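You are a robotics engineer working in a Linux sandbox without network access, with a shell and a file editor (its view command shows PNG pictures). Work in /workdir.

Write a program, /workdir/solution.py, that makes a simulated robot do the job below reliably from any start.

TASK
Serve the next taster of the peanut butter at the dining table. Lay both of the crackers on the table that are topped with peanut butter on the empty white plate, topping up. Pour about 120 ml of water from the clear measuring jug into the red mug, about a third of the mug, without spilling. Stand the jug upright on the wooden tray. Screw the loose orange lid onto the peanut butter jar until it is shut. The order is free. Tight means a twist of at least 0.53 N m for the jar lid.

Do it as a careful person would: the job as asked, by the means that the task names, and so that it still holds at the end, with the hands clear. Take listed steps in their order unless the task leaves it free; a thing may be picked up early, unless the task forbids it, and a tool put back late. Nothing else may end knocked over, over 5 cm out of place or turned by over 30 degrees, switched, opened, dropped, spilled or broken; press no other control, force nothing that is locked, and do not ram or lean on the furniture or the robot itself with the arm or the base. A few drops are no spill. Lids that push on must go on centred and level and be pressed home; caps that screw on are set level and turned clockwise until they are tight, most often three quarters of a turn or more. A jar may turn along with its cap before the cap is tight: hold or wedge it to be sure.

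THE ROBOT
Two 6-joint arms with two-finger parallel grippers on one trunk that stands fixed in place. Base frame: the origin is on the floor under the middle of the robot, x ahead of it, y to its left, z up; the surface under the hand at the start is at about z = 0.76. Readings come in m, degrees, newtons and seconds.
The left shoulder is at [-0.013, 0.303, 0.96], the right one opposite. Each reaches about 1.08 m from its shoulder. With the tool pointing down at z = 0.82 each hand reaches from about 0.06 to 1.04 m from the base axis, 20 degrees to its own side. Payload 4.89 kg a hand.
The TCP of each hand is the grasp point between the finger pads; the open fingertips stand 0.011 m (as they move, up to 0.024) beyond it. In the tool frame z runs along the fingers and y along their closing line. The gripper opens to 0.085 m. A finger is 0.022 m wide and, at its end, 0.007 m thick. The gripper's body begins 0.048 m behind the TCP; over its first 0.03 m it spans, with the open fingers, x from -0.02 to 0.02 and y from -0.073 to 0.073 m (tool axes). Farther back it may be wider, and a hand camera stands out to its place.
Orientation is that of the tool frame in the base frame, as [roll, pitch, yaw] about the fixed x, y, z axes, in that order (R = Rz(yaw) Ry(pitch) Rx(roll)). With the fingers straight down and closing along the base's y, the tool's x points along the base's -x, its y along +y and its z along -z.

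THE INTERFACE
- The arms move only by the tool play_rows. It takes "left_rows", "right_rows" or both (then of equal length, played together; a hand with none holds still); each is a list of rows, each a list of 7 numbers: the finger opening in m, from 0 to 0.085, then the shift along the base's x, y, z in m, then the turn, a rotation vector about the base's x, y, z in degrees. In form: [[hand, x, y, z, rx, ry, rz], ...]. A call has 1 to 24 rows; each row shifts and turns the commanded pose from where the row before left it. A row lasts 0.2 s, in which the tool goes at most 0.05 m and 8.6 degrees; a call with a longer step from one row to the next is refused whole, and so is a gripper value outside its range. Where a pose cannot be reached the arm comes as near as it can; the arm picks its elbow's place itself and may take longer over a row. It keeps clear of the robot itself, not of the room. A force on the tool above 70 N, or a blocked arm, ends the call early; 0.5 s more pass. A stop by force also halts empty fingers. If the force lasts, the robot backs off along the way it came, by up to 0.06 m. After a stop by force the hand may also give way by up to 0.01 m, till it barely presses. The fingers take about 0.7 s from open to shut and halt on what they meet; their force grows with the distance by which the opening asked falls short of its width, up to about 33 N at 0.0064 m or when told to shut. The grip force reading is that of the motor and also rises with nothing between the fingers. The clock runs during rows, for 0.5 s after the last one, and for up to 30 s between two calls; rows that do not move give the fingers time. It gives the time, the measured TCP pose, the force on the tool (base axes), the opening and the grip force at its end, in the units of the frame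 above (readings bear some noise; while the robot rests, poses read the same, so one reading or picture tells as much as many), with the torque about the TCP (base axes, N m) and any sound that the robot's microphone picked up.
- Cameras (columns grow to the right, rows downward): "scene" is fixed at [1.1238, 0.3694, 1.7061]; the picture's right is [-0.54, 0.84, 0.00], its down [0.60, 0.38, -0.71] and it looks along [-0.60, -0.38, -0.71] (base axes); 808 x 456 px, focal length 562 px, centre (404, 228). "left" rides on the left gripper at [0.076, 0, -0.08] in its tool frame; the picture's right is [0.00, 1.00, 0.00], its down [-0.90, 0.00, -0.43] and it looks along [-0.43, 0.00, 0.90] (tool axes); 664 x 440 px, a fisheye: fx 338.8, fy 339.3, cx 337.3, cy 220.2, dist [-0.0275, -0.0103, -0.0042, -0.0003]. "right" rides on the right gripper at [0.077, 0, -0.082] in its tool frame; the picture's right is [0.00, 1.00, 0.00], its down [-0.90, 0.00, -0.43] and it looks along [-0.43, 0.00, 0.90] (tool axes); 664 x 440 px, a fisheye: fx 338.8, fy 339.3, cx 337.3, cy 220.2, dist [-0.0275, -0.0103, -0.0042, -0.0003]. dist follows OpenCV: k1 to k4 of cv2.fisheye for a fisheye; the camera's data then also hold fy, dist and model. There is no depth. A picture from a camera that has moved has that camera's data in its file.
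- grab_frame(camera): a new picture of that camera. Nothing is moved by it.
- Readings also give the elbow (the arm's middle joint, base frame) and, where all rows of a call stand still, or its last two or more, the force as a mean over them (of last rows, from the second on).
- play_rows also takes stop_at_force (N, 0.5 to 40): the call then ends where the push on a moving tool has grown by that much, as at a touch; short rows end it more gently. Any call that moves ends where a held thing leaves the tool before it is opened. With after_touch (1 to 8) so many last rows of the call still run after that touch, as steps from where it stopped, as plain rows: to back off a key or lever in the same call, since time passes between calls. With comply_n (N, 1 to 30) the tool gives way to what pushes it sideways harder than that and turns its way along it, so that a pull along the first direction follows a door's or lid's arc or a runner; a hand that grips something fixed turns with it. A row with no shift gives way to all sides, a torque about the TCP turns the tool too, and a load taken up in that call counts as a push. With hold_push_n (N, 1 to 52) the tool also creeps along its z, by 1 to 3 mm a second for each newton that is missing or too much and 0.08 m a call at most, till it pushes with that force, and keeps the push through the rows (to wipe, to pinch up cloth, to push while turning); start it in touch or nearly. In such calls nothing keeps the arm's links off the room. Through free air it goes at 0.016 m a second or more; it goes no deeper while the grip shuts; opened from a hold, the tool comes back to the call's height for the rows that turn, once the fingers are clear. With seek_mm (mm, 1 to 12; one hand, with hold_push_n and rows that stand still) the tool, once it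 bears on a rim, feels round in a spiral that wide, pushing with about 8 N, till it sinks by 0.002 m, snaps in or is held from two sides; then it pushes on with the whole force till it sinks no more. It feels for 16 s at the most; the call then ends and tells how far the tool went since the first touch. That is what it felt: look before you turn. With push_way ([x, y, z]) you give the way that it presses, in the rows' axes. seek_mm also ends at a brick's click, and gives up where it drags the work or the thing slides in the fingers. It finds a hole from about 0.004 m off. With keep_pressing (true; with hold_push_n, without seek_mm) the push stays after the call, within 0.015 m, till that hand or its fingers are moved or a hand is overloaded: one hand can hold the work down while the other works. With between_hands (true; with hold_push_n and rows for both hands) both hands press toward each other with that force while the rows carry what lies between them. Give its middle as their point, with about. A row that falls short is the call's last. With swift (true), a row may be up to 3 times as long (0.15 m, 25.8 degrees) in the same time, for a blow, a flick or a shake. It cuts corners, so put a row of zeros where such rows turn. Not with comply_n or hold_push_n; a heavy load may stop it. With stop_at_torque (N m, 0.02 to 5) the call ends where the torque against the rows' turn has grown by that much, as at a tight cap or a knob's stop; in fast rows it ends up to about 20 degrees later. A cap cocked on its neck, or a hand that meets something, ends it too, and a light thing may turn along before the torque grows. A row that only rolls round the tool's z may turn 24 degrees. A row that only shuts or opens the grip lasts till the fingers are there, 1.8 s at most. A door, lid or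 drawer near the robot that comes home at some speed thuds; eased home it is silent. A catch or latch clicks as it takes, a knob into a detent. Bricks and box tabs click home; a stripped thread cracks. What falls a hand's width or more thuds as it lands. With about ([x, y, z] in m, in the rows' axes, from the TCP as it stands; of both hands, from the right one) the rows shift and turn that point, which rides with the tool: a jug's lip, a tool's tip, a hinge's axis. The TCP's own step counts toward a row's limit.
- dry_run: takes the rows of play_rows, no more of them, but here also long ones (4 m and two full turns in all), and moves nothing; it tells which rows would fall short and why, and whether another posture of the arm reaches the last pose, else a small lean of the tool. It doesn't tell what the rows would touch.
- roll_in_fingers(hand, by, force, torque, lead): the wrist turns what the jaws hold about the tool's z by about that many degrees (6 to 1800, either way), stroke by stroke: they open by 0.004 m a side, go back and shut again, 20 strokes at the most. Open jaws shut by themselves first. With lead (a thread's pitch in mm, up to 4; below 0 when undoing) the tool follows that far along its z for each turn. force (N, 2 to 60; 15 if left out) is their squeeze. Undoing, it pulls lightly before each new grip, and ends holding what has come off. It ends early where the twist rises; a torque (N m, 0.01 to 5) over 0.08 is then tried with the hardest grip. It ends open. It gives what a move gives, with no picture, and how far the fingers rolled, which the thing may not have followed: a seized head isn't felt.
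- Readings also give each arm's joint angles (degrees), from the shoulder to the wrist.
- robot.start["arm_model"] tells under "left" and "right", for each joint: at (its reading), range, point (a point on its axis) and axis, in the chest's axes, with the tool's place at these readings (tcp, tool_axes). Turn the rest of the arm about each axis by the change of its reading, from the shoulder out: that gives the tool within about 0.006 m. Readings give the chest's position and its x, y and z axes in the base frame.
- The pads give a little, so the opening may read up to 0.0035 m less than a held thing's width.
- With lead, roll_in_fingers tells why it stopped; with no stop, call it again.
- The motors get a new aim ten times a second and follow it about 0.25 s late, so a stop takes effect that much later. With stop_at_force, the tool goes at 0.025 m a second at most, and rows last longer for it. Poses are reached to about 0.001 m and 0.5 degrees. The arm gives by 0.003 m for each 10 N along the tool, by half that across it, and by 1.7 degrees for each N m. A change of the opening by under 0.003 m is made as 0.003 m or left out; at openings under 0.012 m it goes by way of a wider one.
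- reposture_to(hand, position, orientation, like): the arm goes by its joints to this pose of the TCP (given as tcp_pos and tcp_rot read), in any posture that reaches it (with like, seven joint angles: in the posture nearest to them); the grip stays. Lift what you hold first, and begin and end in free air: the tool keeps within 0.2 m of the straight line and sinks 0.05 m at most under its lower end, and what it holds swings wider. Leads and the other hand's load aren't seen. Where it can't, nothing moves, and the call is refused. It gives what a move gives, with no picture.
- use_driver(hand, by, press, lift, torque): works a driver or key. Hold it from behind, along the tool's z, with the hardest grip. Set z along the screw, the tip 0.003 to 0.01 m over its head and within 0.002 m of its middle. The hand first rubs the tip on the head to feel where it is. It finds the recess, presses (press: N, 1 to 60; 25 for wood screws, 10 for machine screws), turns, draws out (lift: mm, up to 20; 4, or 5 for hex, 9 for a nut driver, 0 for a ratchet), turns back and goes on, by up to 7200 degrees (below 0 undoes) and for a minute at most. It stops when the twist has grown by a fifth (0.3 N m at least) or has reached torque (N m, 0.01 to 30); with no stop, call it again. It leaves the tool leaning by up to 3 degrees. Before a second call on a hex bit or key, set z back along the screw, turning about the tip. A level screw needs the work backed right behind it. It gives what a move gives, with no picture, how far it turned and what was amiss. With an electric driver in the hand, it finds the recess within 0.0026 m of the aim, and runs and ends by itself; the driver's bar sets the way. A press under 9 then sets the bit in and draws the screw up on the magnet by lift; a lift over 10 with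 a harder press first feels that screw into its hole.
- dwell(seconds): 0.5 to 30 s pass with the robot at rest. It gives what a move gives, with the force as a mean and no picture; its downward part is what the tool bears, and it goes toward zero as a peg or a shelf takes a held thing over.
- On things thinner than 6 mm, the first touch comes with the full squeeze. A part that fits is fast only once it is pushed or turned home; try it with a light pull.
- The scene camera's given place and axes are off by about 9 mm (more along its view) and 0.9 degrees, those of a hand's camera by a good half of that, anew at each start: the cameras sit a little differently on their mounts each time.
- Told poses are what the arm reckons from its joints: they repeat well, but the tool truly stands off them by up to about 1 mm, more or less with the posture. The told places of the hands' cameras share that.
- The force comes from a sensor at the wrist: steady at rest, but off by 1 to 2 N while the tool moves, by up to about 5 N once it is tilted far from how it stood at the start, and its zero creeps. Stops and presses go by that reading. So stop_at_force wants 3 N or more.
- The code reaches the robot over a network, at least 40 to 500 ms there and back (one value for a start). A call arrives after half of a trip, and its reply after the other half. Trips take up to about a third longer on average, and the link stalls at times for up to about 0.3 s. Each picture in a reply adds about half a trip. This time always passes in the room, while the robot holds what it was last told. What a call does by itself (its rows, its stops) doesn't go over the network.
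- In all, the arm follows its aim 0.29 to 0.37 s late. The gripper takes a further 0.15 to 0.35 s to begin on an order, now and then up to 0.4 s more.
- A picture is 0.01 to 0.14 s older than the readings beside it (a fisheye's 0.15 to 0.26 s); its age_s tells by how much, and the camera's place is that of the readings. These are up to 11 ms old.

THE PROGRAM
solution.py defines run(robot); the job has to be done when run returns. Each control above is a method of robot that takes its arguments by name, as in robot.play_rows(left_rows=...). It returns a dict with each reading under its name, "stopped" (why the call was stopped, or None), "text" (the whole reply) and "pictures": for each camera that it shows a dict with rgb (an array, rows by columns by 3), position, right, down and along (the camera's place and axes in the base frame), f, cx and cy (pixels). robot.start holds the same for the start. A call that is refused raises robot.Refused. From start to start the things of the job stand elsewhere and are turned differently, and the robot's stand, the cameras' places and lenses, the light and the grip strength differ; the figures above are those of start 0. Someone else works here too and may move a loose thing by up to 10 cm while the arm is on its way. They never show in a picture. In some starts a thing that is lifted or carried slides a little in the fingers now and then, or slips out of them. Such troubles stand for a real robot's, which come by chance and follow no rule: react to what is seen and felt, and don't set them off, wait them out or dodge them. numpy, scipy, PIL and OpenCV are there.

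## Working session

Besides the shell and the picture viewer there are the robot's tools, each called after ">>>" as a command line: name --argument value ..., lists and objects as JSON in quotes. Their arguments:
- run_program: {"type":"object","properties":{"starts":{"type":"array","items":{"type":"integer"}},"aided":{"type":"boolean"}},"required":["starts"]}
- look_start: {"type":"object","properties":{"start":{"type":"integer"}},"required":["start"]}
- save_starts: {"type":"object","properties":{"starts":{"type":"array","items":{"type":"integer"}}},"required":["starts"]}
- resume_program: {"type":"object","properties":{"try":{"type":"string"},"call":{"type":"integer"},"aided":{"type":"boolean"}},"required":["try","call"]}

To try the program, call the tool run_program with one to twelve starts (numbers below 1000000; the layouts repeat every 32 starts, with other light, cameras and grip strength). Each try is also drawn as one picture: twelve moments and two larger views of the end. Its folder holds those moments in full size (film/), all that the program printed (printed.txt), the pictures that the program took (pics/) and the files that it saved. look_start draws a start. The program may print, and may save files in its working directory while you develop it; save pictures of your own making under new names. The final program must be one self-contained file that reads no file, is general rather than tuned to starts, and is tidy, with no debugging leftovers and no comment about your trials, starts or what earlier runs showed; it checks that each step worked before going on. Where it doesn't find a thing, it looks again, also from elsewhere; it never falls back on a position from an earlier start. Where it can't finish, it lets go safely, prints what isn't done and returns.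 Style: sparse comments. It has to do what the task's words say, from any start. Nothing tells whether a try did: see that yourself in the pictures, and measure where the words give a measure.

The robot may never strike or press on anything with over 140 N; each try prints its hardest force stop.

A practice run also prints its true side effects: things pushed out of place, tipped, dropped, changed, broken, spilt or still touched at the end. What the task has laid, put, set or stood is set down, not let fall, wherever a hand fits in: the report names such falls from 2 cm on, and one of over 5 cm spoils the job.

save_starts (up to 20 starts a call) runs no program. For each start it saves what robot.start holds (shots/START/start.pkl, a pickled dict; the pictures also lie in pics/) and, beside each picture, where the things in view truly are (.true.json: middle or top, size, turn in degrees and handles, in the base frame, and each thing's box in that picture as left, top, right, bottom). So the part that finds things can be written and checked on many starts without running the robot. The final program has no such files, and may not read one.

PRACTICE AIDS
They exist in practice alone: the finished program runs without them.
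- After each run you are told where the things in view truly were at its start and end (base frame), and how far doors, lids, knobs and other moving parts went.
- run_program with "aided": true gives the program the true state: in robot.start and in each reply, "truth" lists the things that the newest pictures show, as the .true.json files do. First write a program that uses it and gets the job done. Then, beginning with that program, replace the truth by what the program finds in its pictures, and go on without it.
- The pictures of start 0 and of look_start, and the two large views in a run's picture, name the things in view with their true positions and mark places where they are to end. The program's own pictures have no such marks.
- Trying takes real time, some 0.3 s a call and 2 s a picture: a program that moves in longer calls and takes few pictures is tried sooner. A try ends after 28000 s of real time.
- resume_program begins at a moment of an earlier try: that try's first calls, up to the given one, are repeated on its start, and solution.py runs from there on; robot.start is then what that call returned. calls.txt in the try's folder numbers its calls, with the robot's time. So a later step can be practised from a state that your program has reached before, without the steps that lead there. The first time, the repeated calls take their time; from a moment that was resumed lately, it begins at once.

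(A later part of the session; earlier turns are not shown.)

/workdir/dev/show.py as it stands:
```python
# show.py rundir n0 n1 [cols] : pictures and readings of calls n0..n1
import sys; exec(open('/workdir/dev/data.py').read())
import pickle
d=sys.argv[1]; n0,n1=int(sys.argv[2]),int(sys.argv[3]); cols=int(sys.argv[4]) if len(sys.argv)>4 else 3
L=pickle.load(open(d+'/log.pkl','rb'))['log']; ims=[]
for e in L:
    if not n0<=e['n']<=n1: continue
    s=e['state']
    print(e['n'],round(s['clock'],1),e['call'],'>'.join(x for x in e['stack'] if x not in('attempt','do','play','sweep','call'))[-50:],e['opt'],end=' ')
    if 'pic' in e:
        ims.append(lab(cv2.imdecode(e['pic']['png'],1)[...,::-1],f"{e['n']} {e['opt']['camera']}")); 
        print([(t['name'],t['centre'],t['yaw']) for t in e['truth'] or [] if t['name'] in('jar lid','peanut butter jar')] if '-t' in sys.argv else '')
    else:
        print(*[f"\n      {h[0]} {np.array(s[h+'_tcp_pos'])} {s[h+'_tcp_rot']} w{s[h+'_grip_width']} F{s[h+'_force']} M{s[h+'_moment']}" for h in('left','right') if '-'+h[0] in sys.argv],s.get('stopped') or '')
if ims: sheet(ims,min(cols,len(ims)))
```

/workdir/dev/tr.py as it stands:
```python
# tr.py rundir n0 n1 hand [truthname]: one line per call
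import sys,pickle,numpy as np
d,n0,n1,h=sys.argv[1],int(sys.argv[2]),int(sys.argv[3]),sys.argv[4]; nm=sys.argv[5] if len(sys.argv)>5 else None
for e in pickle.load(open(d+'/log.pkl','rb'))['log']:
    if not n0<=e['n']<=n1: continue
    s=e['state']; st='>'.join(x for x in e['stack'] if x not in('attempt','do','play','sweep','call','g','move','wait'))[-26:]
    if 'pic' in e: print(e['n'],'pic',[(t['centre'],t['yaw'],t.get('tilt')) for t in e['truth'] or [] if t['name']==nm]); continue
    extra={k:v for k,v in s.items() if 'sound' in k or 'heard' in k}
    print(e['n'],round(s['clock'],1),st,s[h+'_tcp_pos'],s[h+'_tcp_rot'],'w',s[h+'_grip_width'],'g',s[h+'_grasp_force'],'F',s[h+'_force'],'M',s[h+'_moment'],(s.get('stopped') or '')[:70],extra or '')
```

>>> run_program --starts '[0,1,4,5,10,13,19,24]' --aided true

```text
start 0: the program ran to its end; ended at 632 s after 362 calls; force stops 0; side effects: none; picture: runs/023_start0/film.png
truly, at the start (base frame, m): topped cracker middle [0.564, -0.432, 0.762], turned -31.0 degrees; snack plate middle [0.62, -0.08, 0.77], turned -180.0 degrees; topped cracker middle [0.503, -0.284, 0.762], turned 75.0 degrees; measuring jug middle [0.404, -0.119, 0.832], turned 58.0 degrees; mug middle [0.263, 0.11, 0.807], turned -115.0 degrees; wooden tray middle [0.335, 0.376, 0.791], turned -95.0 degrees; peanut butter jar middle [0.778, -0.453, 0.808], turned 126.0 degrees; mini pumpkin middle [0.39, -0.728, 0.957], turned -160.0 degrees; pine cone middle [0.629, -0.709, 0.943], turned -160.0 degrees; silk flower bunch middle [0.374, -0.855, 1.049], turned 180.0 degrees; pepper shaker cap middle [0.603, -0.682, 0.864], turned -180.0 degrees; frozen button middle [0.443, -0.674, 0.837], slid to -0.0 (shut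 0.0, open 0.002); painted pumpkin middle [0.592, -0.818, 0.983], turned 180.0 degrees; reheat button middle [0.443, -0.674, 0.813], slid to -0.0 (shut 0.0, open 0.002); salt shaker cap middle [0.663, -0.682, 0.864], turned -180.0 degrees; brew button middle [0.82, -0.662, 1.02], slid to -0.0 (shut 0.0, open 0.002)
truly, at the end (base frame, m): topped cracker middle [0.584, -0.096, 0.771], turned 25.0 degrees; snack plate middle [0.62, -0.08, 0.77], turned -180.0 degrees; topped cracker middle [0.63, -0.103, 0.768], turned 111.0 degrees; measuring jug middle [0.329, 0.373, 0.841], turned 33.0 degrees; mug middle [0.263, 0.11, 0.807], turned -115.0 degrees; wooden tray middle [0.335, 0.376, 0.791], turned -95.0 degrees; peanut butter jar middle [0.76, -0.477, 0.808], turned 113.0 degrees; brew button middle [0.82, -0.662, 1.02], slid to -0.0 (shut 0.0, open 0.002); jar lid middle [0.76, -0.477, 0.85], turned 4.0 degrees; pine cone middle [0.629, -0.709, 0.943], turned -160.0 degrees; pepper shaker cap middle [0.603, -0.682, 0.864], turned -180.0 degrees; salt shaker cap middle [0.663, -0.682, 0.864], turned -180.0 degrees; coffee maker lid middle [0.842, -0.796, 1.103], turned to -0.0 degrees (shut 0.0, open 100.0)
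truly, parts that move: frozen button slides from 0 (shut) to 2 (open) mm: -0 at the start, -0 to -0 on the way, -0 at the end; reheat button slides from 0 (shut) to 2 (open) mm: -0 at the start, -0 to -0 on the way, -0 at the end; brew button slides from 0 (shut) to 2 (open) mm: -0 at the start, -0 to -0 on the way, -0 at the end; stop button slides from 0 (shut) to 2 (open) mm: -0 at the start, -0 to -0 on the way, -0 at the end; strong button slides from 0 (shut) to 2 (open) mm: -0 at the start, -0 to -0 on the way, -0 at the end; coffee maker lid turns from 0 (shut) to 100 (open) degrees: -0 at the start, -0 to -0 on the way, -0 at the end; browning dial turns from 0 (shut) to 250 (open) degrees: 100 at the start, 100 to 100 on the way, 100 at the end; cancel button slides from 0 (shut) to 2 (open) mm: -0 at the start, -0 to -0 on the way, -0 at the end
122 served 116.223
153 Trouble: the jar slid in the fingers
166 Trouble: the jar slipped out of the right hand
196 Trouble: the cracker slipped out of the right hand

start 1: the program ran to its end; ended at 719 s after 387 calls; force stops 0; side effects: peanut jar was pushed out of place; picture: runs/023_start1/film.png
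truly, at the start (base frame, m): topped cracker middle [0.559, -0.416, 0.762], turned 178.0 degrees; snack plate middle [0.67, -0.13, 0.77], turned -180.0 degrees; topped cracker middle [0.534, -0.294, 0.762], turned 80.0 degrees; measuring jug middle [0.337, -0.333, 0.832], turned -5.0 degrees; mug middle [0.331, 0.076, 0.807], turned -165.0 degrees; wooden tray middle [0.424, 0.364, 0.791], turned -39.0 degrees; peanut butter jar middle [0.835, -0.358, 0.808], turned -112.0 degrees; peanut butter dollop middle [0.558, -0.416, 0.769]; peanut butter dollop middle [0.533, -0.295, 0.768]; mug middle [0.735, 0.205, 0.807], turned 150.0 degrees; jar lid middle [0.649, -0.306, 0.77], turned -180.0 degrees; mini pumpkin middle [0.44, -0.778, 0.957], turned -160.0 degrees; teaspoon middle [0.755, 0.035, 0.767], turned -85.0 degrees; frozen button middle [0.493, -0.724, 0.837], slid to -0.0 (shut 0.0, open 0.002); tasting card middle [0.72, -0.368, 0.76], its own corners [[0.816, -0.321, 0.76], [0.647, -0.29, 0.76], [0.624, -0.414, 0.76], [0.793, -0.445, 0.76]], 100% lying open; browning dial middle [0.421, -0.706, 0.809], turned to 100.0 degrees (shut 0.0, open 250.0)
truly, at the end (base frame, m): topped cracker middle [0.643, -0.146, 0.768], turned -150.0 degrees; snack plate middle [0.67, -0.13, 0.77], turned -180.0 degrees; topped cracker middle [0.701, -0.112, 0.768], turned 120.0 degrees; measuring jug middle [0.431, 0.369, 0.841], turned -119.0 degrees; mug middle [0.331, 0.076, 0.807], turned -165.0 degrees; wooden tray middle [0.424, 0.364, 0.791], turned -40.0 degrees; peanut butter jar middle [0.428, -0.156, 0.808], turned -121.0 degrees; brew button middle [0.87, -0.712, 1.02], slid to -0.0 (shut 0.0, open 0.002); pine cone middle [0.679, -0.759, 0.943], turned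 -160.0 degrees
truly, parts that move: frozen button slides from 0 (shut) to 2 (open) mm: -0 at the start, -0 to -0 on the way, -0 at the end; browning dial turns from 0 (shut) to 250 (open) degrees: 100 at the start, 100 to 100 on the way, 100 at the end; reheat button slides from 0 (shut) to 2 (open) mm: -0 at the start, -0 to -0 on the way, -0 at the end; brew button slides from 0 (shut) to 2 (open) mm: -0 at the start, -0 to -0 on the way, -0 at the end; strong button slides from 0 (shut) to 2 (open) mm: -0 at the start, -0 to -0 on the way, -0 at the end; cancel button slides from 0 (shut) to 2 (open) mm: -0 at the start, -0 to -0 on the way, -0 at the end; toaster lever slides from 0 (shut) to 60 (open) mm: -0 at the start, -0 to -0 on the way, -0 at the end
113 served 111.8197
342 Trouble: the jar slid in the fingers
356 Trouble: the jar slid in the fingers
370 Trouble: the jar slid in the fingers
384 Trouble: the jar slid in the fingers
386 Not done: lid: the jar slid in the fingers

start 4: the program ran to its end; ended at 559 s after 311 calls; force stops 0; side effects: none; picture: runs/023_start4/film.png
truly, at the start (base frame, m): topped cracker middle [0.476, -0.163, 0.762], turned 3.0 degrees; snack plate middle [0.62, -0.08, 0.77], turned 180.0 degrees; topped cracker middle [0.525, -0.423, 0.762], turned 170.0 degrees; measuring jug middle [0.342, -0.287, 0.832], turned -164.0 degrees; mug middle [0.273, 0.074, 0.807], turned 144.0 degrees; wooden tray middle [0.369, 0.327, 0.791], turned -169.0 degrees; peanut butter jar middle [0.724, -0.505, 0.808], turned 146.0 degrees; pine cone middle [0.629, -0.709, 0.943], turned -160.0 degrees; mini pumpkin middle [0.39, -0.728, 0.957], turned -160.0 degrees; pepper shaker cap middle [0.603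, -0.682, 0.864], turned 180.0 degrees; painted pumpkin middle [0.592, -0.818, 0.983], turned 180.0 degrees; salt shaker cap middle [0.663, -0.682, 0.864], turned 180.0 degrees; vinegar cruet cap middle [0.604, -0.742, 0.864], turned 180.0 degrees; silk flower bunch middle [0.374, -0.855, 1.049], turned 180.0 degrees; grinder lid middle [0.576, -0.826, 0.91], turned 180.0 degrees; frozen button middle [0.443, -0.674, 0.837], slid to -0.0 (shut 0.0, open 0.002)
truly, at the end (base frame, m): topped cracker middle [0.649, -0.061, 0.768], turned 30.0 degrees; snack plate middle [0.62, -0.08, 0.77], turned 180.0 degrees; topped cracker middle [0.595, -0.095, 0.768], turned -147.0 degrees; measuring jug middle [0.375, 0.335, 0.841], turned -105.0 degrees; mug middle [0.273, 0.074, 0.807], turned 144.0 degrees; wooden tray middle [0.369, 0.327, 0.791], turned -169.0 degrees; peanut butter jar middle [0.732, -0.504, 0.808], turned 146.0 degrees; brew button middle [0.82, -0.662, 1.02], slid to -0.0 (shut 0.0, open 0.002); pine cone middle [0.629, -0.709, 0.943], turned -160.0 degrees; pepper shaker cap middle [0.603, -0.682, 0.864], turned 180.0 degrees; salt shaker cap middle [0.663, -0.682, 0.864], turned 180.0 degrees; coffee maker lid middle [0.842, -0.797, 1.103], turned to -0.0 degrees (shut 0.0, open 100.0)
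truly, parts that move: frozen button slides from 0 (shut) to 2 (open) mm: -0 at the start, -0 to -0 on the way, -0 at the end; coffee maker lid turns from 0 (shut) to 100 (open) degrees: -0 at the start, -0 to -0 on the way, -0 at the end; brew button slides from 0 (shut) to 2 (open) mm: -0 at the start, -0 to -0 on the way, -0 at the end; strong button slides from 0 (shut) to 2 (open) mm: -0 at the start, -0 to -0 on the way, -0 at the end; browning dial turns from 0 (shut) to 250 (open) degrees: 100 at the start, 100 to 100 on the way, 100 at the end; reheat button slides from 0 (shut) to 2 (open) mm: -0 at the start, -0 to -0 on the way, -0 at the end; cancel button slides from 0 (shut) to 2 (open) mm: -0 at the start, -0 to -0 on the way, -0 at the end; toaster lever slides from 0 (shut) to 60 (open) mm: -0 at the start, -0 to -0 on the way, -0 at the end
133 served 115.3412
163 Trouble: the jar slid in the fingers
177 Trouble: the jar slid in the fingers
191 Trouble: the jar slid in the fingers
205 Trouble: the jar slid in the fingers
207 Not done: jar: the jar slid in the fingers
257 Trouble: the jar slid in the fingers
274 Trouble: the jar slid in the fingers
291 Trouble: the jar slid in the fingers
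308 Trouble: the jar slid in the fingers
310 Not done: lid: the jar slid in the fingers

start 5: the program ran to its end; ended at 680 s after 363 calls; force stops 0; side effects: peanut jar was pushed out of place; picture: runs/023_start5/film.png
truly, at the start (base frame, m): topped cracker middle [0.611, -0.46, 0.762], turned -159.0 degrees; snack plate middle [0.67, -0.03, 0.77], turned 180.0 degrees; topped cracker middle [0.589, -0.37, 0.762], turned -165.0 degrees; measuring jug middle [0.413, -0.218, 0.832], turned 101.0 degrees; mug middle [0.377, 0.124, 0.807], turned -15.0 degrees; wooden tray middle [0.451, 0.334, 0.791], turned -6.0 degrees; peanut butter jar middle [0.887, -0.197, 0.808], turned 35.0 degrees; pine cone middle [0.679, -0.659, 0.943], turned -160.0 degrees; brew button middle [0.87, -0.612, 1.02], slid to -0.0 (shut 0.0, open 0.002); pepper shaker cap middle [0.653, -0.632, 0.864], turned 180.0 degrees; salt shaker cap middle [0.713, -0.632, 0.864], turned 180.0 degrees; stop button middle [0.896, -0.611, 1.002], slid to -0.0 (shut 0.0, open 0.002); painted pumpkin middle [0.642, -0.768, 0.983], turned 180.0 degrees; mini pumpkin middle [0.44, -0.678, 0.957], turned -160.0 degrees; vinegar cruet cap middle [0.655, -0.692, 0.864], turned 180.0 degrees; strong button middle [0.914, -0.613, 1.002], slid to -0.0 (shut 0.0, open 0.002)
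truly, at the end (base frame, m): topped cracker middle [0.631, -0.13, 0.778], turned -156.0 degrees; snack plate middle [0.67, -0.03, 0.77], turned 180.0 degrees; topped cracker middle [0.7, -0.013, 0.768], turned -60.0 degrees; measuring jug middle [0.444, 0.331, 0.841], turned 17.0 degrees; mug middle [0.377, 0.124, 0.807], turned -15.0 degrees; wooden tray middle [0.451, 0.334, 0.791], turned -6.0 degrees; peanut butter jar middle [0.419, -0.159, 0.808], turned 30.0 degrees; pine cone middle [0.679, -0.659, 0.943], turned -160.0 degrees; brew button middle [0.87, -0.612, 1.02], slid to -0.0 (shut 0.0, open 0.002); pepper shaker cap middle [0.653, -0.632, 0.864], turned 180.0 degrees; mini pumpkin middle [0.44, -0.678, 0.957], turned -160.0 degrees; salt shaker cap middle [0.713, -0.632, 0.864], turned 180.0 degrees; painted pumpkin middle [0.642, -0.768, 0.983], turned 180.0 degrees; vinegar cruet cap middle [0.655, -0.692, 0.864], turned 180.0 degrees; frozen button middle [0.493, -0.624, 0.837], slid to -0.0 (shut 0.0, open 0.002); coffee maker lid middle [0.892, -0.747, 1.103], turned to -0.0 degrees (shut 0.0, open 100.0)
truly, parts that move: brew button slides from 0 (shut) to 2 (open) mm: -0 at the start, -0 to -0 on the way, -0 at the end; stop button slides from 0 (shut) to 2 (open) mm: -0 at the start, -0 to -0 on the way, -0 at the end; strong button slides from 0 (shut) to 2 (open) mm: -0 at the start, -0 to -0 on the way, -0 at the end; coffee maker lid turns from 0 (shut) to 100 (open) degrees: -0 at the start, -0 to -0 on the way, -0 at the end; frozen button slides from 0 (shut) to 2 (open) mm: -0 at the start, -0 to -0 on the way, -0 at the end; browning dial turns from 0 (shut) to 250 (open) degrees: 100 at the start, 100 to 100 on the way, 100 at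 the end; cancel button slides from 0 (shut) to 2 (open) mm: -0 at the start, -0 to -0 on the way, -0 at the end; reheat button slides from 0 (shut) to 2 (open) mm: -0 at the start, -0 to -0 on the way, -0 at the end
117 served 117.1054
182 Trouble: the cracker slipped out of the right hand
312 Trouble: the jar slid in the fingers
326 Trouble: the jar slid in the fingers
343 Trouble: the jar slid in the fingers
360 Trouble: the jar slid in the fingers
362 Not done: lid: the jar slid in the fingers

start 10: the program ran to its end; ended at 756 s after 344 calls; force stops 0; side effects: none; picture: runs/023_start10/film.png
truly, at the start (base frame, m): topped cracker middle [0.506, -0.334, 0.762], turned -168.0 degrees; snack plate middle [0.62, -0.08, 0.77], turned -180.0 degrees; topped cracker middle [0.505, -0.247, 0.762], turned 69.0 degrees; measuring jug middle [0.401, -0.059, 0.832], turned 11.0 degrees; mug middle [0.275, 0.087, 0.807], turned 13.0 degrees; wooden tray middle [0.404, 0.445, 0.791], turned -10.0 degrees; peanut butter jar middle [0.529, -0.458, 0.808], turned -25.0 degrees; peanut butter dollop middle [0.505, -0.334, 0.769]; pine cone middle [0.629, -0.709, 0.943], turned -160.0 degrees; pepper shaker cap middle [0.603, -0.682, 0.864], turned -180.0 degrees; brew button middle [0.82, -0.662, 1.02], slid to -0.0 (shut 0.0, open 0.002); jar lid middle [0.599, -0.256, 0.77], turned -180.0 degrees; tasting card middle [0.67, -0.318, 0.76], its own corners [[0.766, -0.271, 0.76], [0.597, -0.24, 0.76], [0.574, -0.364, 0.76], [0.743, -0.395, 0.76]], 100% lying open; peanut butter dollop middle [0.504, -0.248, 0.768]; salt shaker cap middle [0.663, -0.682, 0.864], turned -180.0 degrees; mini pumpkin middle [0.39, -0.728, 0.957], turned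 -160.0 degrees
truly, at the end (base frame, m): topped cracker middle [0.601, -0.115, 0.768], turned 152.0 degrees; snack plate middle [0.62, -0.08, 0.77], turned 180.0 degrees; topped cracker middle [0.636, -0.051, 0.768], turned 61.0 degrees; measuring jug middle [0.397, 0.444, 0.841], turned 15.0 degrees; mug middle [0.275, 0.087, 0.807], turned 13.0 degrees; wooden tray middle [0.404, 0.445, 0.791], turned -10.0 degrees; peanut butter jar middle [0.529, -0.458, 0.808], turned -26.0 degrees; jar lid middle [0.529, -0.458, 0.85], turned -142.0 degrees; brew button middle [0.82, -0.662, 1.02], slid to -0.0 (shut 0.0, open 0.002); pine cone middle [0.629, -0.709, 0.943], turned -160.0 degrees; pepper shaker cap middle [0.603, -0.682, 0.864], turned -180.0 degrees; salt shaker cap middle [0.663, -0.682, 0.864], turned -180.0 degrees; coffee maker lid middle [0.842, -0.796, 1.103], turned to -0.0 degrees (shut 0.0, open 100.0)
truly, parts that move: brew button slides from 0 (shut) to 2 (open) mm: -0 at the start, -0 to -0 on the way, -0 at the end; frozen button slides from 0 (shut) to 2 (open) mm: -0 at the start, -0 to -0 on the way, -0 at the end; coffee maker lid turns from 0 (shut) to 100 (open) degrees: -0 at the start, -0 to -0 on the way, -0 at the end; browning dial turns from 0 (shut) to 250 (open) degrees: 100 at the start, 100 to 100 on the way, 100 at the end; reheat button slides from 0 (shut) to 2 (open) mm: -0 at the start, -0 to -0 on the way, -0 at the end; cancel button slides from 0 (shut) to 2 (open) mm: -0 at the start, -0 to -0 on the way, -0 at the end
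115 served 117.1054
145 Trouble: the jar slid in the fingers

start 13: the program ran to its end; ended at 637 s after 343 calls; force stops 0; side effects: none; picture: runs/023_start13/film.png
truly, at the start (base frame, m): topped cracker middle [0.611, -0.434, 0.762], turned 47.0 degrees; snack plate middle [0.62, -0.08, 0.77], turned -180.0 degrees; topped cracker middle [0.494, -0.269, 0.762], turned 168.0 degrees; measuring jug middle [0.387, -0.126, 0.832], turned -160.0 degrees; mug middle [0.336, 0.119, 0.807], turned 29.0 degrees; wooden tray middle [0.44, 0.43, 0.791], turned 91.0 degrees; peanut butter jar middle [0.571, -0.534, 0.808], turned 67.0 degrees; peanut butter dollop middle [0.612, -0.433, 0.769]; pine cone middle [0.629, -0.709, 0.943], turned -160.0 degrees; peanut butter dollop middle [0.494, -0.27, 0.768]; pepper shaker cap middle [0.603, -0.682, 0.864], turned -180.0 degrees; mini pumpkin middle [0.39, -0.728, 0.957], turned -160.0 degrees; jar lid middle [0.599, -0.256, 0.77], turned -180.0 degrees; frozen button middle [0.443, -0.674, 0.837], slid to -0.0 (shut 0.0, open 0.002); salt shaker cap middle [0.663, -0.682, 0.864], turned -180.0 degrees; tasting card middle [0.67, -0.318, 0.76], its own corners [[0.766, -0.271, 0.76], [0.597, -0.24, 0.76], [0.574, -0.364, 0.76], [0.743, -0.395, 0.76]], 100% lying open
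truly, at the end (base frame, m): topped cracker middle [0.595, -0.095, 0.768], turned -151.0 degrees; snack plate middle [0.62, -0.08, 0.77], turned -180.0 degrees; topped cracker middle [0.653, -0.062, 0.768], turned -150.0 degrees; measuring jug middle [0.433, 0.427, 0.841], turned 15.0 degrees; mug middle [0.336, 0.119, 0.807], turned 29.0 degrees; wooden tray middle [0.44, 0.43, 0.791], turned 91.0 degrees; peanut butter jar middle [0.572, -0.535, 0.808], turned 67.0 degrees; brew button middle [0.82, -0.662, 1.02], slid to -0.0 (shut 0.0, open 0.002); pine cone middle [0.629, -0.709, 0.943], turned -160.0 degrees; pepper shaker cap middle [0.603, -0.682, 0.864], turned -180.0 degrees; salt shaker cap middle [0.663, -0.682, 0.864], turned -180.0 degrees; coffee maker lid middle [0.842, -0.796, 1.103], turned to -0.0 degrees (shut 0.0, open 100.0)
truly, parts that move: frozen button slides from 0 (shut) to 2 (open) mm: -0 at the start, -0 to -0 on the way, -0 at the end; brew button slides from 0 (shut) to 2 (open) mm: -0 at the start, -0 to -0 on the way, -0 at the end; coffee maker lid turns from 0 (shut) to 100 (open) degrees: -0 at the start, -0 to -0 on the way, -0 at the end; reheat button slides from 0 (shut) to 2 (open) mm: -0 at the start, -0 to -0 on the way, -0 at the end; cancel button slides from 0 (shut) to 2 (open) mm: -0 at the start, -0 to -0 on the way, -0 at the end; browning dial turns from 0 (shut) to 250 (open) degrees: 100 at the start, 100 to 100 on the way, 100 at the end
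76 Trouble: the right arm fell short
128 served 35.8696
172 served 118.872
202 Trouble: the jar slid in the fingers
216 Trouble: the jar slid in the fingers
230 Trouble: the jar slid in the fingers
244 Trouble: the jar slid in the fingers
246 Not done: jar: the jar slid in the fingers
298 Trouble: the jar slid in the fingers
312 Trouble: the jar slid in the fingers
326 Trouble: the jar slid in the fingers
340 Trouble: the jar slid in the fingers
342 Not done: lid: the jar slid in the fingers

start 19: the program ran to its end; ended at 714 s after 316 calls; force stops 0; side effects: none; picture: runs/023_start19/film.png
truly, at the start (base frame, m): topped cracker middle [0.499, -0.366, 0.762], turned -85.0 degrees; snack plate middle [0.62, -0.08, 0.77], turned -180.0 degrees; topped cracker middle [0.55, -0.447, 0.762], turned 106.0 degrees; measuring jug middle [0.272, -0.19, 0.832], turned 2.0 degrees; mug middle [0.313, 0.018, 0.807], turned 168.0 degrees; wooden tray middle [0.411, 0.424, 0.791], turned 110.0 degrees; peanut butter jar middle [0.782, -0.312, 0.808], turned 10.0 degrees; pine cone middle [0.629, -0.709, 0.943], turned -160.0 degrees; pepper shaker cap middle [0.603, -0.682, 0.864], turned -180.0 degrees; mini pumpkin middle [0.39, -0.728, 0.957], turned -160.0 degrees; salt shaker cap middle [0.663, -0.682, 0.864], turned -180.0 degrees; frozen button middle [0.443, -0.674, 0.837], slid to -0.0 (shut 0.0, open 0.002); brew button middle [0.82, -0.662, 1.02], slid to -0.0 (shut 0.0, open 0.002); vinegar cruet cap middle [0.605, -0.742, 0.864], turned 180.0 degrees; painted pumpkin middle [0.592, -0.818, 0.983], turned 180.0 degrees; peanut butter dollop middle [0.55, -0.448, 0.768]
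truly, at the end (base frame, m): topped cracker middle [0.658, -0.078, 0.768], turned 0.0 degrees; snack plate middle [0.62, -0.08, 0.77], turned 180.0 degrees; topped cracker middle [0.591, -0.08, 0.768], turned -176.0 degrees; measuring jug middle [0.418, 0.428, 0.841], turned -116.0 degrees; mug middle [0.313, 0.018, 0.807], turned 168.0 degrees; wooden tray middle [0.411, 0.424, 0.791], turned 110.0 degrees; peanut butter jar middle [0.789, -0.308, 0.808], turned 10.0 degrees; brew button middle [0.82, -0.662, 1.02], slid to -0.0 (shut 0.0, open 0.002); pine cone middle [0.629, -0.709, 0.943], turned -160.0 degrees; pepper shaker cap middle [0.603, -0.682, 0.864], turned -180.0 degrees; salt shaker cap middle [0.663, -0.682, 0.864], turned -180.0 degrees; coffee maker lid middle [0.842, -0.796, 1.103], turned to -0.0 degrees (shut 0.0, open 100.0)
truly, parts that move: frozen button slides from 0 (shut) to 2 (open) mm: -0 at the start, -0 to -0 on the way, -0 at the end; brew button slides from 0 (shut) to 2 (open) mm: -0 at the start, -0 to -0 on the way, -0 at the end; stop button slides from 0 (shut) to 2 (open) mm: -0 at the start, -0 to -0 on the way, -0 at the end; coffee maker lid turns from 0 (shut) to 100 (open) degrees: -0 at the start, -0 to -0 on the way, -0 at the end; browning dial turns from 0 (shut) to 250 (open) degrees: 100 at the start, 100 to 100 on the way, 100 at the end; reheat button slides from 0 (shut) to 2 (open) mm: -0 at the start, -0 to -0 on the way, -0 at the end; cancel button slides from 0 (shut) to 2 (open) mm: -0 at the start, -0 to -0 on the way, -0 at the end; toaster lever slides from 0 (shut) to 60 (open) mm: -0 at the start, -0 to -0 on the way, -0 at the end
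73 Trouble: the left arm fell short
147 served 117.1054
177 Trouble: the jar slid in the fingers
191 Trouble: the jar slid in the fingers
205 Trouble: the jar slid in the fingers
219 Trouble: the jar slid in the fingers
221 Not done: jar: the jar slid in the fingers
271 Trouble: the jar slid in the fingers
285 Trouble: the jar slid in the fingers
299 Trouble: the jar slid in the fingers
313 Trouble: the jar slid in the fingers
315 Not done: lid: the jar slid in the fingers

start 24: the program ran to its end; ended at 552 s after 280 calls; force stops 0; side effects: none; picture: runs/023_start24/film.png
truly, at the start (base frame, m): topped cracker middle [0.606, -0.484, 0.762], turned 90.0 degrees; snack plate middle [0.62, -0.13, 0.77], turned 180.0 degrees; topped cracker middle [0.495, -0.527, 0.762], turned 127.0 degrees; measuring jug middle [0.299, -0.372, 0.832], turned -43.0 degrees; mug middle [0.367, 0.053, 0.807], turned -177.0 degrees; wooden tray middle [0.304, 0.34, 0.791], turned -93.0 degrees; peanut butter jar middle [0.801, -0.183, 0.808], turned 21.0 degrees; pine cone middle [0.629, -0.759, 0.943], turned -160.0 degrees; teaspoon middle [0.705, 0.035, 0.767], turned -85.0 degrees; mini pumpkin middle [0.39, -0.778, 0.957], turned -160.0 degrees; pepper shaker cap middle [0.603, -0.732, 0.864], turned 180.0 degrees; teaspoon middle [0.762, 0.04, 0.767], turned -92.0 degrees; mug middle [0.685, 0.205, 0.807], turned 150.0 degrees; salt shaker cap middle [0.663, -0.732, 0.864], turned 180.0 degrees; painted pumpkin middle [0.592, -0.868, 0.983], turned 180.0 degrees; frozen button middle [0.442, -0.724, 0.837], slid to -0.0 (shut 0.0, open 0.002)
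truly, at the end (base frame, m): topped cracker middle [0.657, -0.132, 0.768], turned 180.0 degrees; snack plate middle [0.62, -0.13, 0.77], turned 180.0 degrees; topped cracker middle [0.554, -0.263, 0.772], turned 155.0 degrees; measuring jug middle [0.311, 0.347, 0.841], turned -105.0 degrees; mug middle [0.367, 0.053, 0.807], turned -177.0 degrees; wooden tray middle [0.304, 0.34, 0.791], turned -93.0 degrees; peanut butter jar middle [0.806, -0.183, 0.808], turned 21.0 degrees; brew button middle [0.82, -0.712, 1.02], slid to -0.0 (shut 0.0, open 0.002); pine cone middle [0.629, -0.759, 0.943], turned -160.0 degrees; tasting card middle [0.67, -0.368, 0.76], its own corners [[0.766, -0.322, 0.76], [0.597, -0.29, 0.76], [0.574, -0.414, 0.76], [0.743, -0.446, 0.76]], 100% lying open; jar lid middle [0.598, -0.306, 0.77], turned 179.0 degrees
truly, parts that move: frozen button slides from 0 (shut) to 2 (open) mm: -0 at the start, -0 to -0 on the way, -0 at the end; brew button slides from 0 (shut) to 2 (open) mm: -0 at the start, -0 to -0 on the way, -0 at the end; stop button slides from 0 (shut) to 2 (open) mm: -0 at the start, -0 to -0 on the way, -0 at the end; strong button slides from 0 (shut) to 2 (open) mm: -0 at the start, -0 to -0 on the way, -0 at the end; browning dial turns from 0 (shut) to 250 (open) degrees: 100 at the start, 100 to 100 on the way, 100 at the end; reheat button slides from 0 (shut) to 2 (open) mm: -0 at the start, -0 to -0 on the way, -0 at the end; cancel button slides from 0 (shut) to 2 (open) mm: -0 at the start, -0 to -0 on the way, -0 at the end
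110 served 115.3412
140 Trouble: the jar slid in the fingers
154 Trouble: the jar slid in the fingers
168 Trouble: the jar slid in the fingers
182 Trouble: the jar slid in the fingers
184 Not done: jar: the jar slid in the fingers
214 Trouble: the cracker slipped out of the right hand
217 Trouble: there is no way to take the cracker with the right hand
219 Trouble: there is no way to take the cracker with the right hand
221 Trouble: there is no way to take the cracker with the right hand
223 Not done: crackers: there is no way to take the cracker with the right hand
235 Trouble: the jar slid in the fingers
249 Trouble: the jar slid in the fingers
263 Trouble: the jar slid in the fingers
277 Trouble: the jar slid in the fingers
279 Not done: lid: the jar slid in the fingers
```

```bash
cd /workdir; grep -h -E "hold jar|slid" runs/023_start{0,1,4,10,13}/log.txt | cut -c1-100 | head -50; echo; for s in 0 5 24; do grep -E "cracker" runs/023_start$s/log.txt | cut -c1-130; echo; done
```

```text
 151  256.3 hold jar right [1.5 0.  9.3] [  0.  -13.7   0. ]
 153  261.5 Trouble: the jar slid in the fingers
 179  307.1 hold jar right [0.4 0.  1. ] [ 0.   4.6 -0. ]
 354  614.7 hold jar right [-2.5 -0.   3.3] [-0.  -1.9  0. ]
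 141  263.2 hold jar right [ 2.2 -0.   2.6] [0.  7.1 0. ]
 340  623.5 hold jar right [ 2.4  0.  20.4] [-0.  -4.2 -0. ]
 342  629.0 Trouble: the jar slid in the fingers
 354  650.7 hold jar right [ 2.8 -0.  17.3] [-0.   0.4 -0. ]
 356  656.2 Trouble: the jar slid in the fingers
 368  678.6 hold jar right [ 1.5 -0.  18.5] [-0.  -0.4 -0. ]
 370  684.1 Trouble: the jar slid in the fingers
 382  706.3 hold jar right [ 2.6 -0.  17.5] [ 0.  -0.2 -0. ]
 384  711.7 Trouble: the jar slid in the fingers
 386  715.7 Not done: lid: the jar slid in the fingers
 161  283.9 hold jar right [-5.6  0.  10.1] [-0.  -2.7 -0. ]
 163  289.4 Trouble: the jar slid in the fingers
 175  309.7 hold jar right [ 0.3  0.  11.9] [  0.  -10.1  -0. ]
 177  315.3 Trouble: the jar slid in the fingers
 189  335.7 hold jar right [ 0.3 -0.  13.9] [-0.  -9.6 -0. ]
 191  340.9 Trouble: the jar slid in the fingers
 203  361.3 hold jar right [-0.1  0.  12.6] [ 0.  -9.9  0. ]
 205  366.6 Trouble: the jar slid in the fingers
 207  370.6 Not done: jar: the jar slid in the fingers
 255  461.3 hold jar right [ 0.1  0.  10.8] [-0.  11.8  0. ]
 257  466.5 Trouble: the jar slid in the fingers
 272  489.5 hold jar right [-0.2 -0.  10.7] [-0.  11.3  0. ]
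 274  495.0 Trouble: the jar slid in the fingers
 289  518.4 hold jar right [ 1.   0.  10.1] [-0.  11.1  0. ]
 291  523.6 Trouble: the jar slid in the fingers
 306  546.8 hold jar right [ 0.1 -0.  10.7] [ 0.  10.9  0. ]
 308  552.4 Trouble: the jar slid in the fingers
 310  556.4 Not done: lid: the jar slid in the fingers
 143  310.7 hold jar right [1.8 0.  8.5] [ -0.  -11.5   0. ]
 145  317.3 Trouble: the jar slid in the fingers
 157  342.6 hold jar right [4.9 0.  5.9] [  0.  -10.2   0. ]
 331  724.6 hold jar right [ 0.2 -0.   0.2] [-0. -0.  0.]
 200  370.4 hold jar right [ 0.2 -0.  17. ] [-0. -7.  0.]
 202  375.5 Trouble: the jar slid in the fingers
 214  395.1 hold jar right [ 2.2  0.  17.2] [ 0.  -6.3 -0. ]
 216  400.2 Trouble: the jar slid in the fingers
 228  419.8 hold jar right [ 1.9 -0.  17.7] [-0.  -8.5 -0. ]
 230  424.9 Trouble: the jar slid in the fingers
 242  445.1 hold jar right [ 0.5  0.  15.9] [ -0.  -10.1   0. ]
 244  450.2 Trouble: the jar slid in the fingers
 246  454.1 Not done: jar: the jar slid in the fingers
 296  551.3 hold jar right [-0.4  0.  10.2] [-0.   9.1 -0. ]
 298  556.4 Trouble: the jar slid in the fingers
 310  576.2 hold jar right [ 2.8  0.  12.6] [ 0.  -9.9  0. ]
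 312  581.2 Trouble: the jar slid in the fingers
 324  600.8 hold jar right [ 3.   0.  14.9] [ 0.  -7.4 -0. ]

  39   63.7 seek cracker [ 0.5036 -0.2855] 0.52 err [ 0.6 -1.5] 0.0
  39   63.7 seek cracker [ 0.5643 -0.4323] 0.47 err [ 0.3 -0.3] -0.7
 188  327.4 update cracker [ 0.5031 -0.2849] off 0.0008 rating 0.46 err [ 0.1 -0.9] 0.4
 195  343.2 took cracker right yaw 165 lean 0 w 0.0533 h 0.0517
 196  346.2 Trouble: the cracker slipped out of the right hand
 202  356.1 update cracker [ 0.564 -0.432] off 0.0004 rating 0.48 err [0. 0.] 0.1
 209  371.7 took cracker right yaw 149 lean 0 w 0.0533 h 0.051
 214  380.7 feel cracker True h 0.0295 foot 0.0089
 218  385.7 update cracker [ 0.5878 -0.0948] off 0.0051 rating 0.44 err [3.8 1.2] -0.2

  39   67.0 seek cracker [ 0.6104 -0.4605] 0.48 err [-0.6 -0.5] 1.1
  39   67.0 seek cracker [ 0.5895 -0.3693] 0.46 err [0.5 0.7] 0.1
 153  274.6 update cracker [ 0.5891 -0.3701] off 0.0009 rating 0.5 err [ 0.1 -0.1] 0.5
 160  291.7 took cracker right yaw 106 lean 0 w 0.0528 h 0.0503
 167  306.4 feel cracker True h 0.0261 foot 0.0055
 171  311.9 update cracker [ 0.7026 -0.0132] off 0.0025 rating 0.54 err [ 2.6 -0.2] -0.6
 174  317.2 update cracker [ 0.611  -0.4601] off 0.0007 rating 0.47 err [-0.  -0.1] 0.1
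 181  334.1 took cracker right yaw -159 lean 0 w 0.0532 h 0.05
 182  338.2 Trouble: the cracker slipped out of the right hand

  39   69.2 seek cracker [ 0.6064 -0.4847] 0.57 err [ 0.4 -0.7] 0.2
  39   69.2 seek cracker [ 0.495  -0.5281] 0.45 err [ 0.  -1.1] -0.3
 187  359.8 update cracker [ 0.6072 -0.4835] off 0.0013 rating 0.62 err [1.2 0.5] -0.2
 194  377.0 took cracker right yaw 90 lean 0 w 0.0528 h 0.0503
 199  388.3 feel cracker True h 0.0268 foot 0.0062
 203  393.7 update cracker [ 0.6611 -0.1318] off 0.0051 rating 0.57 err [4.1 0.2] -0.3
 206  399.1 update cracker [ 0.495  -0.5268] off 0.0013 rating 0.53 err [-0.   0.2] 2.0
 213  416.6 took cracker right yaw 129 lean 0 w 0.0535 h 0.0506
 214  420.2 Trouble: the cracker slipped out of the right hand
 217  426.2 Trouble: there is no way to take the cracker with the right hand
 219  429.7 Trouble: there is no way to take the cracker with the right hand
 221  433.2 Trouble: there is no way to take the cracker with the right hand
 223  436.7 Not done: crackers: there is no way to take the cracker with the right hand
```

```bash
cd /workdir && python3 dev/show.py runs/023_start4 155 177 4 -t | cut -c1-200 | grep -E "grab"; python3 dev/tr.py runs/023_start4 156 164 right
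```

```text
161 283.9 grab_frame bring_jar>take>g>seize>g>check_hold>look {'camera': 'right'} [('peanut butter jar', [0.725, -0.505, 0.837], 145.0)]
168 296.2 grab_frame bring_jar>take>settle>confirm>look {'camera': 'right'} [('peanut butter jar', [0.724, -0.505, 0.808], 145.0)]
175 309.7 grab_frame bring_jar>take>g>seize>g>check_hold>look {'camera': 'right'} [('peanut butter jar', [0.725, -0.506, 0.838], 145.0)]
156 273.7 bring_jar>take>seize>grip [0.725, -0.5021, 0.9257] [179.9, 0.1, 90.0] w 0.0852 g 0.1 F [0.1, -0.5, -0.3] M [0.07, 0.05, 0.03]  
157 278.8 >take>seize>enter>approach [0.7254, -0.5023, 0.8266] [179.9, 0.1, 90.0] w 0.0852 g 0.1 F [0.1, -0.1, 0.5] M [0.02, 0.02, 0.02]  
158 280.6 bring_jar>take>seize>grip [0.7254, -0.5024, 0.8269] [-180.0, -0.1, 90.0] w 0.0712 g 30.9 F [0.0, 0.4, 0.5] M [-0.08, 0.03, 0.0]  
159 282.8 bring_jar>take>seize [0.7248, -0.5025, 0.8558] [-180.0, -0.2, 90.0] w 0.0708 g 30.9 F [0.1, -0.1, -3.4] M [0.04, 0.03, 0.01]  
160 283.9 take>seize>check_hold>look [0.7248, -0.5025, 0.8557] [-180.0, -0.2, 90.0] w 0.0708 g 30.5 F [0.2, -0.2, -3.6] M [0.06, 0.05, 0.01]  
161 pic []
162 287.5 bring_jar>take>seize>feel [0.7246, -0.5027, 0.827] [-180.0, -0.2, 90.0] w 0.0708 g 30.5 F [0.7, 0.8, -1.9] M [-0.1, 0.08, 0.03] stopped in row 12 (right hand): the force on the tool changed by as mu 
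163 289.4 ar>take>seize>release>grip [0.7243, -0.5022, 0.8269] [-180.0, -0.2, 90.0] w 0.0852 g 0.1 F [0.5, 0.4, 0.5] M [-0.04, 0.08, 0.02]  
164 291.2 recover>withdraw [0.7248, -0.5019, 0.8567] [-180.0, -0.2, 90.0] w 0.0852 g 0.0 F [0.2, -0.3, -0.1] M [0.04, 0.05, -0.01]  
```

View /workdir/out/a.png

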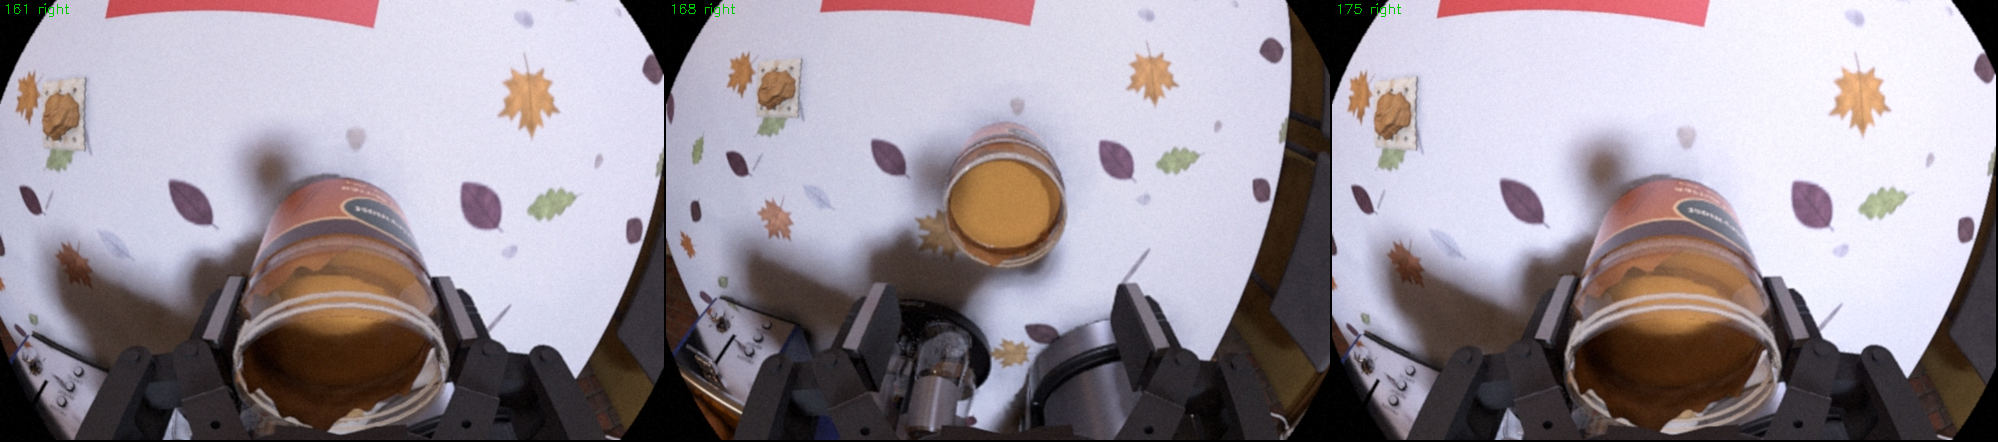

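```bash
cd /workdir && python3 dev/tr.py runs/023_start0 191 197 right; python3 dev/tr.py runs/023_start0 207 211 right; echo; python3 dev/tr.py runs/023_start5 179 183 right; echo;  python3 dev/tr.py runs/023_start24 211 215 right; echo; python3 dev/tr.py runs/023_start0 162 168 right; grep -h -E "took cracker|feel cracker|cracker slipped" runs/023*/log.txt | cut -c1-90; ls runs/023_start0; grep -n -B1 -A3 "^196\|^ *196" runs/023_start0/calls.txt | cut -c1-400
```

```text
191 335.9 >take>seize>enter>approach [0.5024, -0.2851, 0.7879] [-179.7, 0.2, 165.2] w 0.0722 g 0.0 F [0.0, 0.1, 0.4] M [-0.03, 0.01, 0.0]  
192 337.8 lay>take>seize>enter>feel [0.5027, -0.2852, 0.7759] [-179.8, 0.1, 165.2] w 0.0722 g 0.5 F [0.5, -0.7, 1.6] M [0.09, 0.04, 0.0] stopped in row 6 (right hand): the force on the tool changed by as muc 
193 339.3 lay>take>seize>enter [0.5026, -0.285, 0.7809] [179.9, -0.2, 165.7] w 0.0722 g 0.1 F [0.2, -0.1, 0.6] M [0.01, 0.03, -0.01]  
194 341.1 lay>take>seize>grip [0.5026, -0.285, 0.7812] [-180.0, -0.2, 165.7] w 0.0533 g 6.0 F [0.1, 0.0, 1.6] M [0.01, 0.02, 0.0]  
195 343.2 lay>take>seize [0.503, -0.2842, 0.8117] [179.9, -0.2, 165.2] w 0.0533 g 6.4 F [0.3, -0.4, 0.8] M [0.06, 0.05, -0.02]  
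196 346.2 lay>settle>go [0.6474, -0.0691, 0.8208] [-179.9, 0.3, -151.0] w 0.0507 g 0.0 F [0.1, -0.5, 0.6] M [0.07, 0.0, 0.01] stopped in row 12 (right hand): the held thing left the tool; the comm 
197 347.9 over>withdraw>release>grip [0.6474, -0.0693, 0.8208] [-179.9, 0.4, -151.0] w 0.0681 g 0.1 F [0.0, -0.7, 0.8] M [0.08, -0.01, 0.02]  
207 367.9 lay>take>seize>enter [0.5633, -0.4317, 0.7808] [-179.9, 0.2, 148.9] w 0.0722 g 0.1 F [0.2, 0.0, 0.8] M [0.02, 0.02, 0.0]  
208 369.6 lay>take>seize>grip [0.5633, -0.4317, 0.7807] [-179.9, 0.2, 148.9] w 0.0533 g 6.0 F [0.1, 0.1, 0.6] M [-0.01, 0.01, 0.0]  
209 371.7 lay>take>seize [0.5644, -0.432, 0.811] [179.8, -0.1, 148.9] w 0.0533 g 5.3 F [0.0, 0.2, -0.3] M [-0.03, 0.0, -0.01]  
210 375.5 lay>settle>go [0.5832, -0.0969, 0.8207] [179.9, 0.2, -156.7] w 0.0533 g 5.9 F [-0.2, -0.6, 0.5] M [0.07, -0.04, 0.0]  
211 376.6 lay>settle>confirm>look [0.5833, -0.0971, 0.8208] [179.9, 0.3, -156.7] w 0.0533 g 5.4 F [0.0, -1.1, 0.7] M [0.15, -0.01, 0.01]  

179 330.0 lay>take>seize>enter [0.611, -0.4599, 0.7807] [179.9, 0.3, -159.2] w 0.073 g 0.0 F [0.4, -0.3, -0.6] M [0.03, 0.07, 0.0]  
180 331.9 lay>take>seize>grip [0.611, -0.4598, 0.7808] [179.9, 0.3, -159.2] w 0.0532 g 4.6 F [0.5, -0.2, -0.8] M [0.02, 0.07, -0.01]  
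181 334.1 lay>take>seize [0.6108, -0.4607, 0.81] [-179.9, -0.1, -159.2] w 0.0532 g 4.9 F [0.3, -0.5, -0.8] M [0.05, 0.03, -0.01]  
182 338.2 lay>settle>go [0.6381, -0.0659, 0.8209] [-180.0, 0.0, -153.1] w 0.0509 g 0.1 F [0.0, -0.5, -0.4] M [0.08, -0.01, 0.0] stopped in row 17 (right hand): the held thing left the tool; the comm 
183 340.3 over>withdraw>release>grip [0.638, -0.066, 0.8206] [179.9, 0.0, -153.1] w 0.0676 g 0.1 F [0.0, -0.2, -0.4] M [0.01, -0.01, -0.01]  

211 412.0 lay>take>seize>enter [0.4949, -0.5274, 0.7807] [179.9, 0.3, 129.3] w 0.0723 g 0.0 F [-0.3, 0.0, -0.1] M [0.01, -0.04, -0.01]  
212 414.3 lay>take>seize>grip [0.4948, -0.5273, 0.7809] [179.9, 0.3, 129.3] w 0.0535 g 13.0 F [-0.5, -0.3, 0.2] M [0.04, -0.07, -0.02]  
213 416.6 lay>take>seize [0.4945, -0.5264, 0.8106] [-179.9, -0.4, 128.8] w 0.0535 g 12.7 F [-0.4, -0.8, -0.4] M [0.12, -0.05, -0.02]  
214 420.2 lay>settle>go [0.5725, -0.2044, 0.8199] [-179.5, 0.1, 170.2] w 0.0492 g 0.1 F [-0.2, -0.6, 0.1] M [0.09, -0.02, 0.0] stopped in row 15 (right hand): the held thing left the tool; the comm 
215 422.1 over>withdraw>release>grip [0.5727, -0.2046, 0.8199] [-179.7, 0.2, 170.2] w 0.0663 g 0.0 F [-0.1, -0.8, 0.2] M [0.12, -0.01, -0.01]  

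162 273.1 bring_jar>take>go [0.7799, -0.4542, 0.9257] [179.8, -0.2, 89.8] w 0.0851 g 0.1 F [-0.1, 0.0, 0.9] M [0.0, -0.02, 0.0]  
163 274.4 bring_jar>take>seize>grip [0.78, -0.4542, 0.9257] [179.8, -0.2, 89.8] w 0.0851 g 0.1 F [-0.2, -0.1, 0.7] M [0.02, -0.04, 0.0]  
164 279.4 >take>seize>enter>approach [0.7803, -0.4547, 0.8261] [-179.8, 0.0, 90.3] w 0.0851 g 0.1 F [-0.2, -0.6, 1.1] M [0.09, -0.01, 0.02]  
165 281.8 bring_jar>take>seize>grip [0.7798, -0.4544, 0.8263] [-180.0, 0.4, 90.3] w 0.0718 g 32.4 F [0.3, -0.4, 0.8] M [-0.01, -0.03, 0.0]  
166 284.8 bring_jar>take>seize [0.7806, -0.4548, 0.8583] [-180.0, -0.2, 90.0] w 0.0644 g 32.4 F [0.1, -1.0, 1.0] M [0.12, -0.03, -0.02] stopped in row 7 (right hand): the held thing left the tool; the comma 
167 286.8 over>withdraw>release>grip [0.7806, -0.4548, 0.8583] [-180.0, -0.2, 90.0] w 0.0821 g 0.0 F [0.0, -0.6, 0.1] M [0.09, 0.0, 0.0]  
168 288.5 recover>withdraw [0.7804, -0.4547, 0.8885] [-180.0, -0.2, 90.0] w 0.0821 g 0.1 F [0.0, -0.2, 0.3] M [0.03, -0.01, 0.0]  
 195  343.2 took cracker right yaw 165 lean 0 w 0.0533 h 0.0517
 196  346.2 Trouble: the cracker slipped out of the right hand
 209  371.7 took cracker right yaw 149 lean 0 w 0.0533 h 0.051
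 214  380.7 feel cracker True h 0.0295 foot 0.0089
 157  301.0 took cracker right yaw 169 lean 0 w 0.0528 h 0.0509
 162  310.3 feel cracker True h 0.0269 foot 0.0063
 176  337.7 took cracker right yaw 178 lean 0 w 0.0532 h 0.051
 181  346.9 feel cracker True h 0.027 foot 0.0064
 173  384.4 took cracker right yaw 69 lean 0 w 0.0533 h 0.0506
 178  395.0 feel cracker True h 0.0262 foot 0.0056
 192  426.0 took cracker right yaw 102 lean 0 w 0.0533 h 0.0509
 197  436.3 feel cracker True h 0.0263 foot 0.0057
 256  474.9 took cracker right yaw 168 lean 0 w 0.0526 h 0.0506
 261  483.4 feel cracker True h 0.0268 foot 0.0062
 276  512.4 took cracker right yaw 47 lean 0 w 0.053 h 0.0508
 282  526.7 feel cracker True h 0.0264 foot 0.0058
 231  522.7 took cracker right yaw 94 lean 0 w 0.053 h 0.0501
 236  535.2 feel cracker True h 0.0264 foot 0.0058
 250  566.3 took cracker right yaw 105 lean 0 w 0.053 h 0.0503
 255  578.2 feel cracker True h 0.0261 foot 0.0055
 194  377.0 took cracker right yaw 90 lean 0 w 0.0528 h 0.0503
 199  388.3 feel cracker True h 0.0268 foot 0.0062
 213  416.6 took cracker right yaw 129 lean 0 w 0.0535 h 0.0506
 214  420.2 Trouble: the cracker slipped out of the right hand
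 217  391.9 took cracker right yaw -176 lean 0 w 0.0528 h 0.0499
 222  400.2 feel cracker True h 0.026 foot 0.0054
 236  426.6 took cracker right yaw 170 lean 0 w 0.0532 h 0.0503
 241  435.8 feel cracker True h 0.026 foot 0.0054
 160  291.7 took cracker right yaw 106 lean 0 w 0.0528 h 0.0503
 167  306.4 feel cracker True h 0.0261 foot 0.0055
 181  334.1 took cracker right yaw -159 lean 0 w 0.0532 h 0.05
 182  338.2 Trouble: the cracker slipped out of the right hand
calls.txt
film
film.png
log.pkl
log.txt
pics
printed.txt
solution.py
195-195 343.2 s play_rows
196:196 346.2 s play_rows
197-197 347.9 s play_rows
198-198 349.6 s play_rows
199-199 351.8 s play_rows
```

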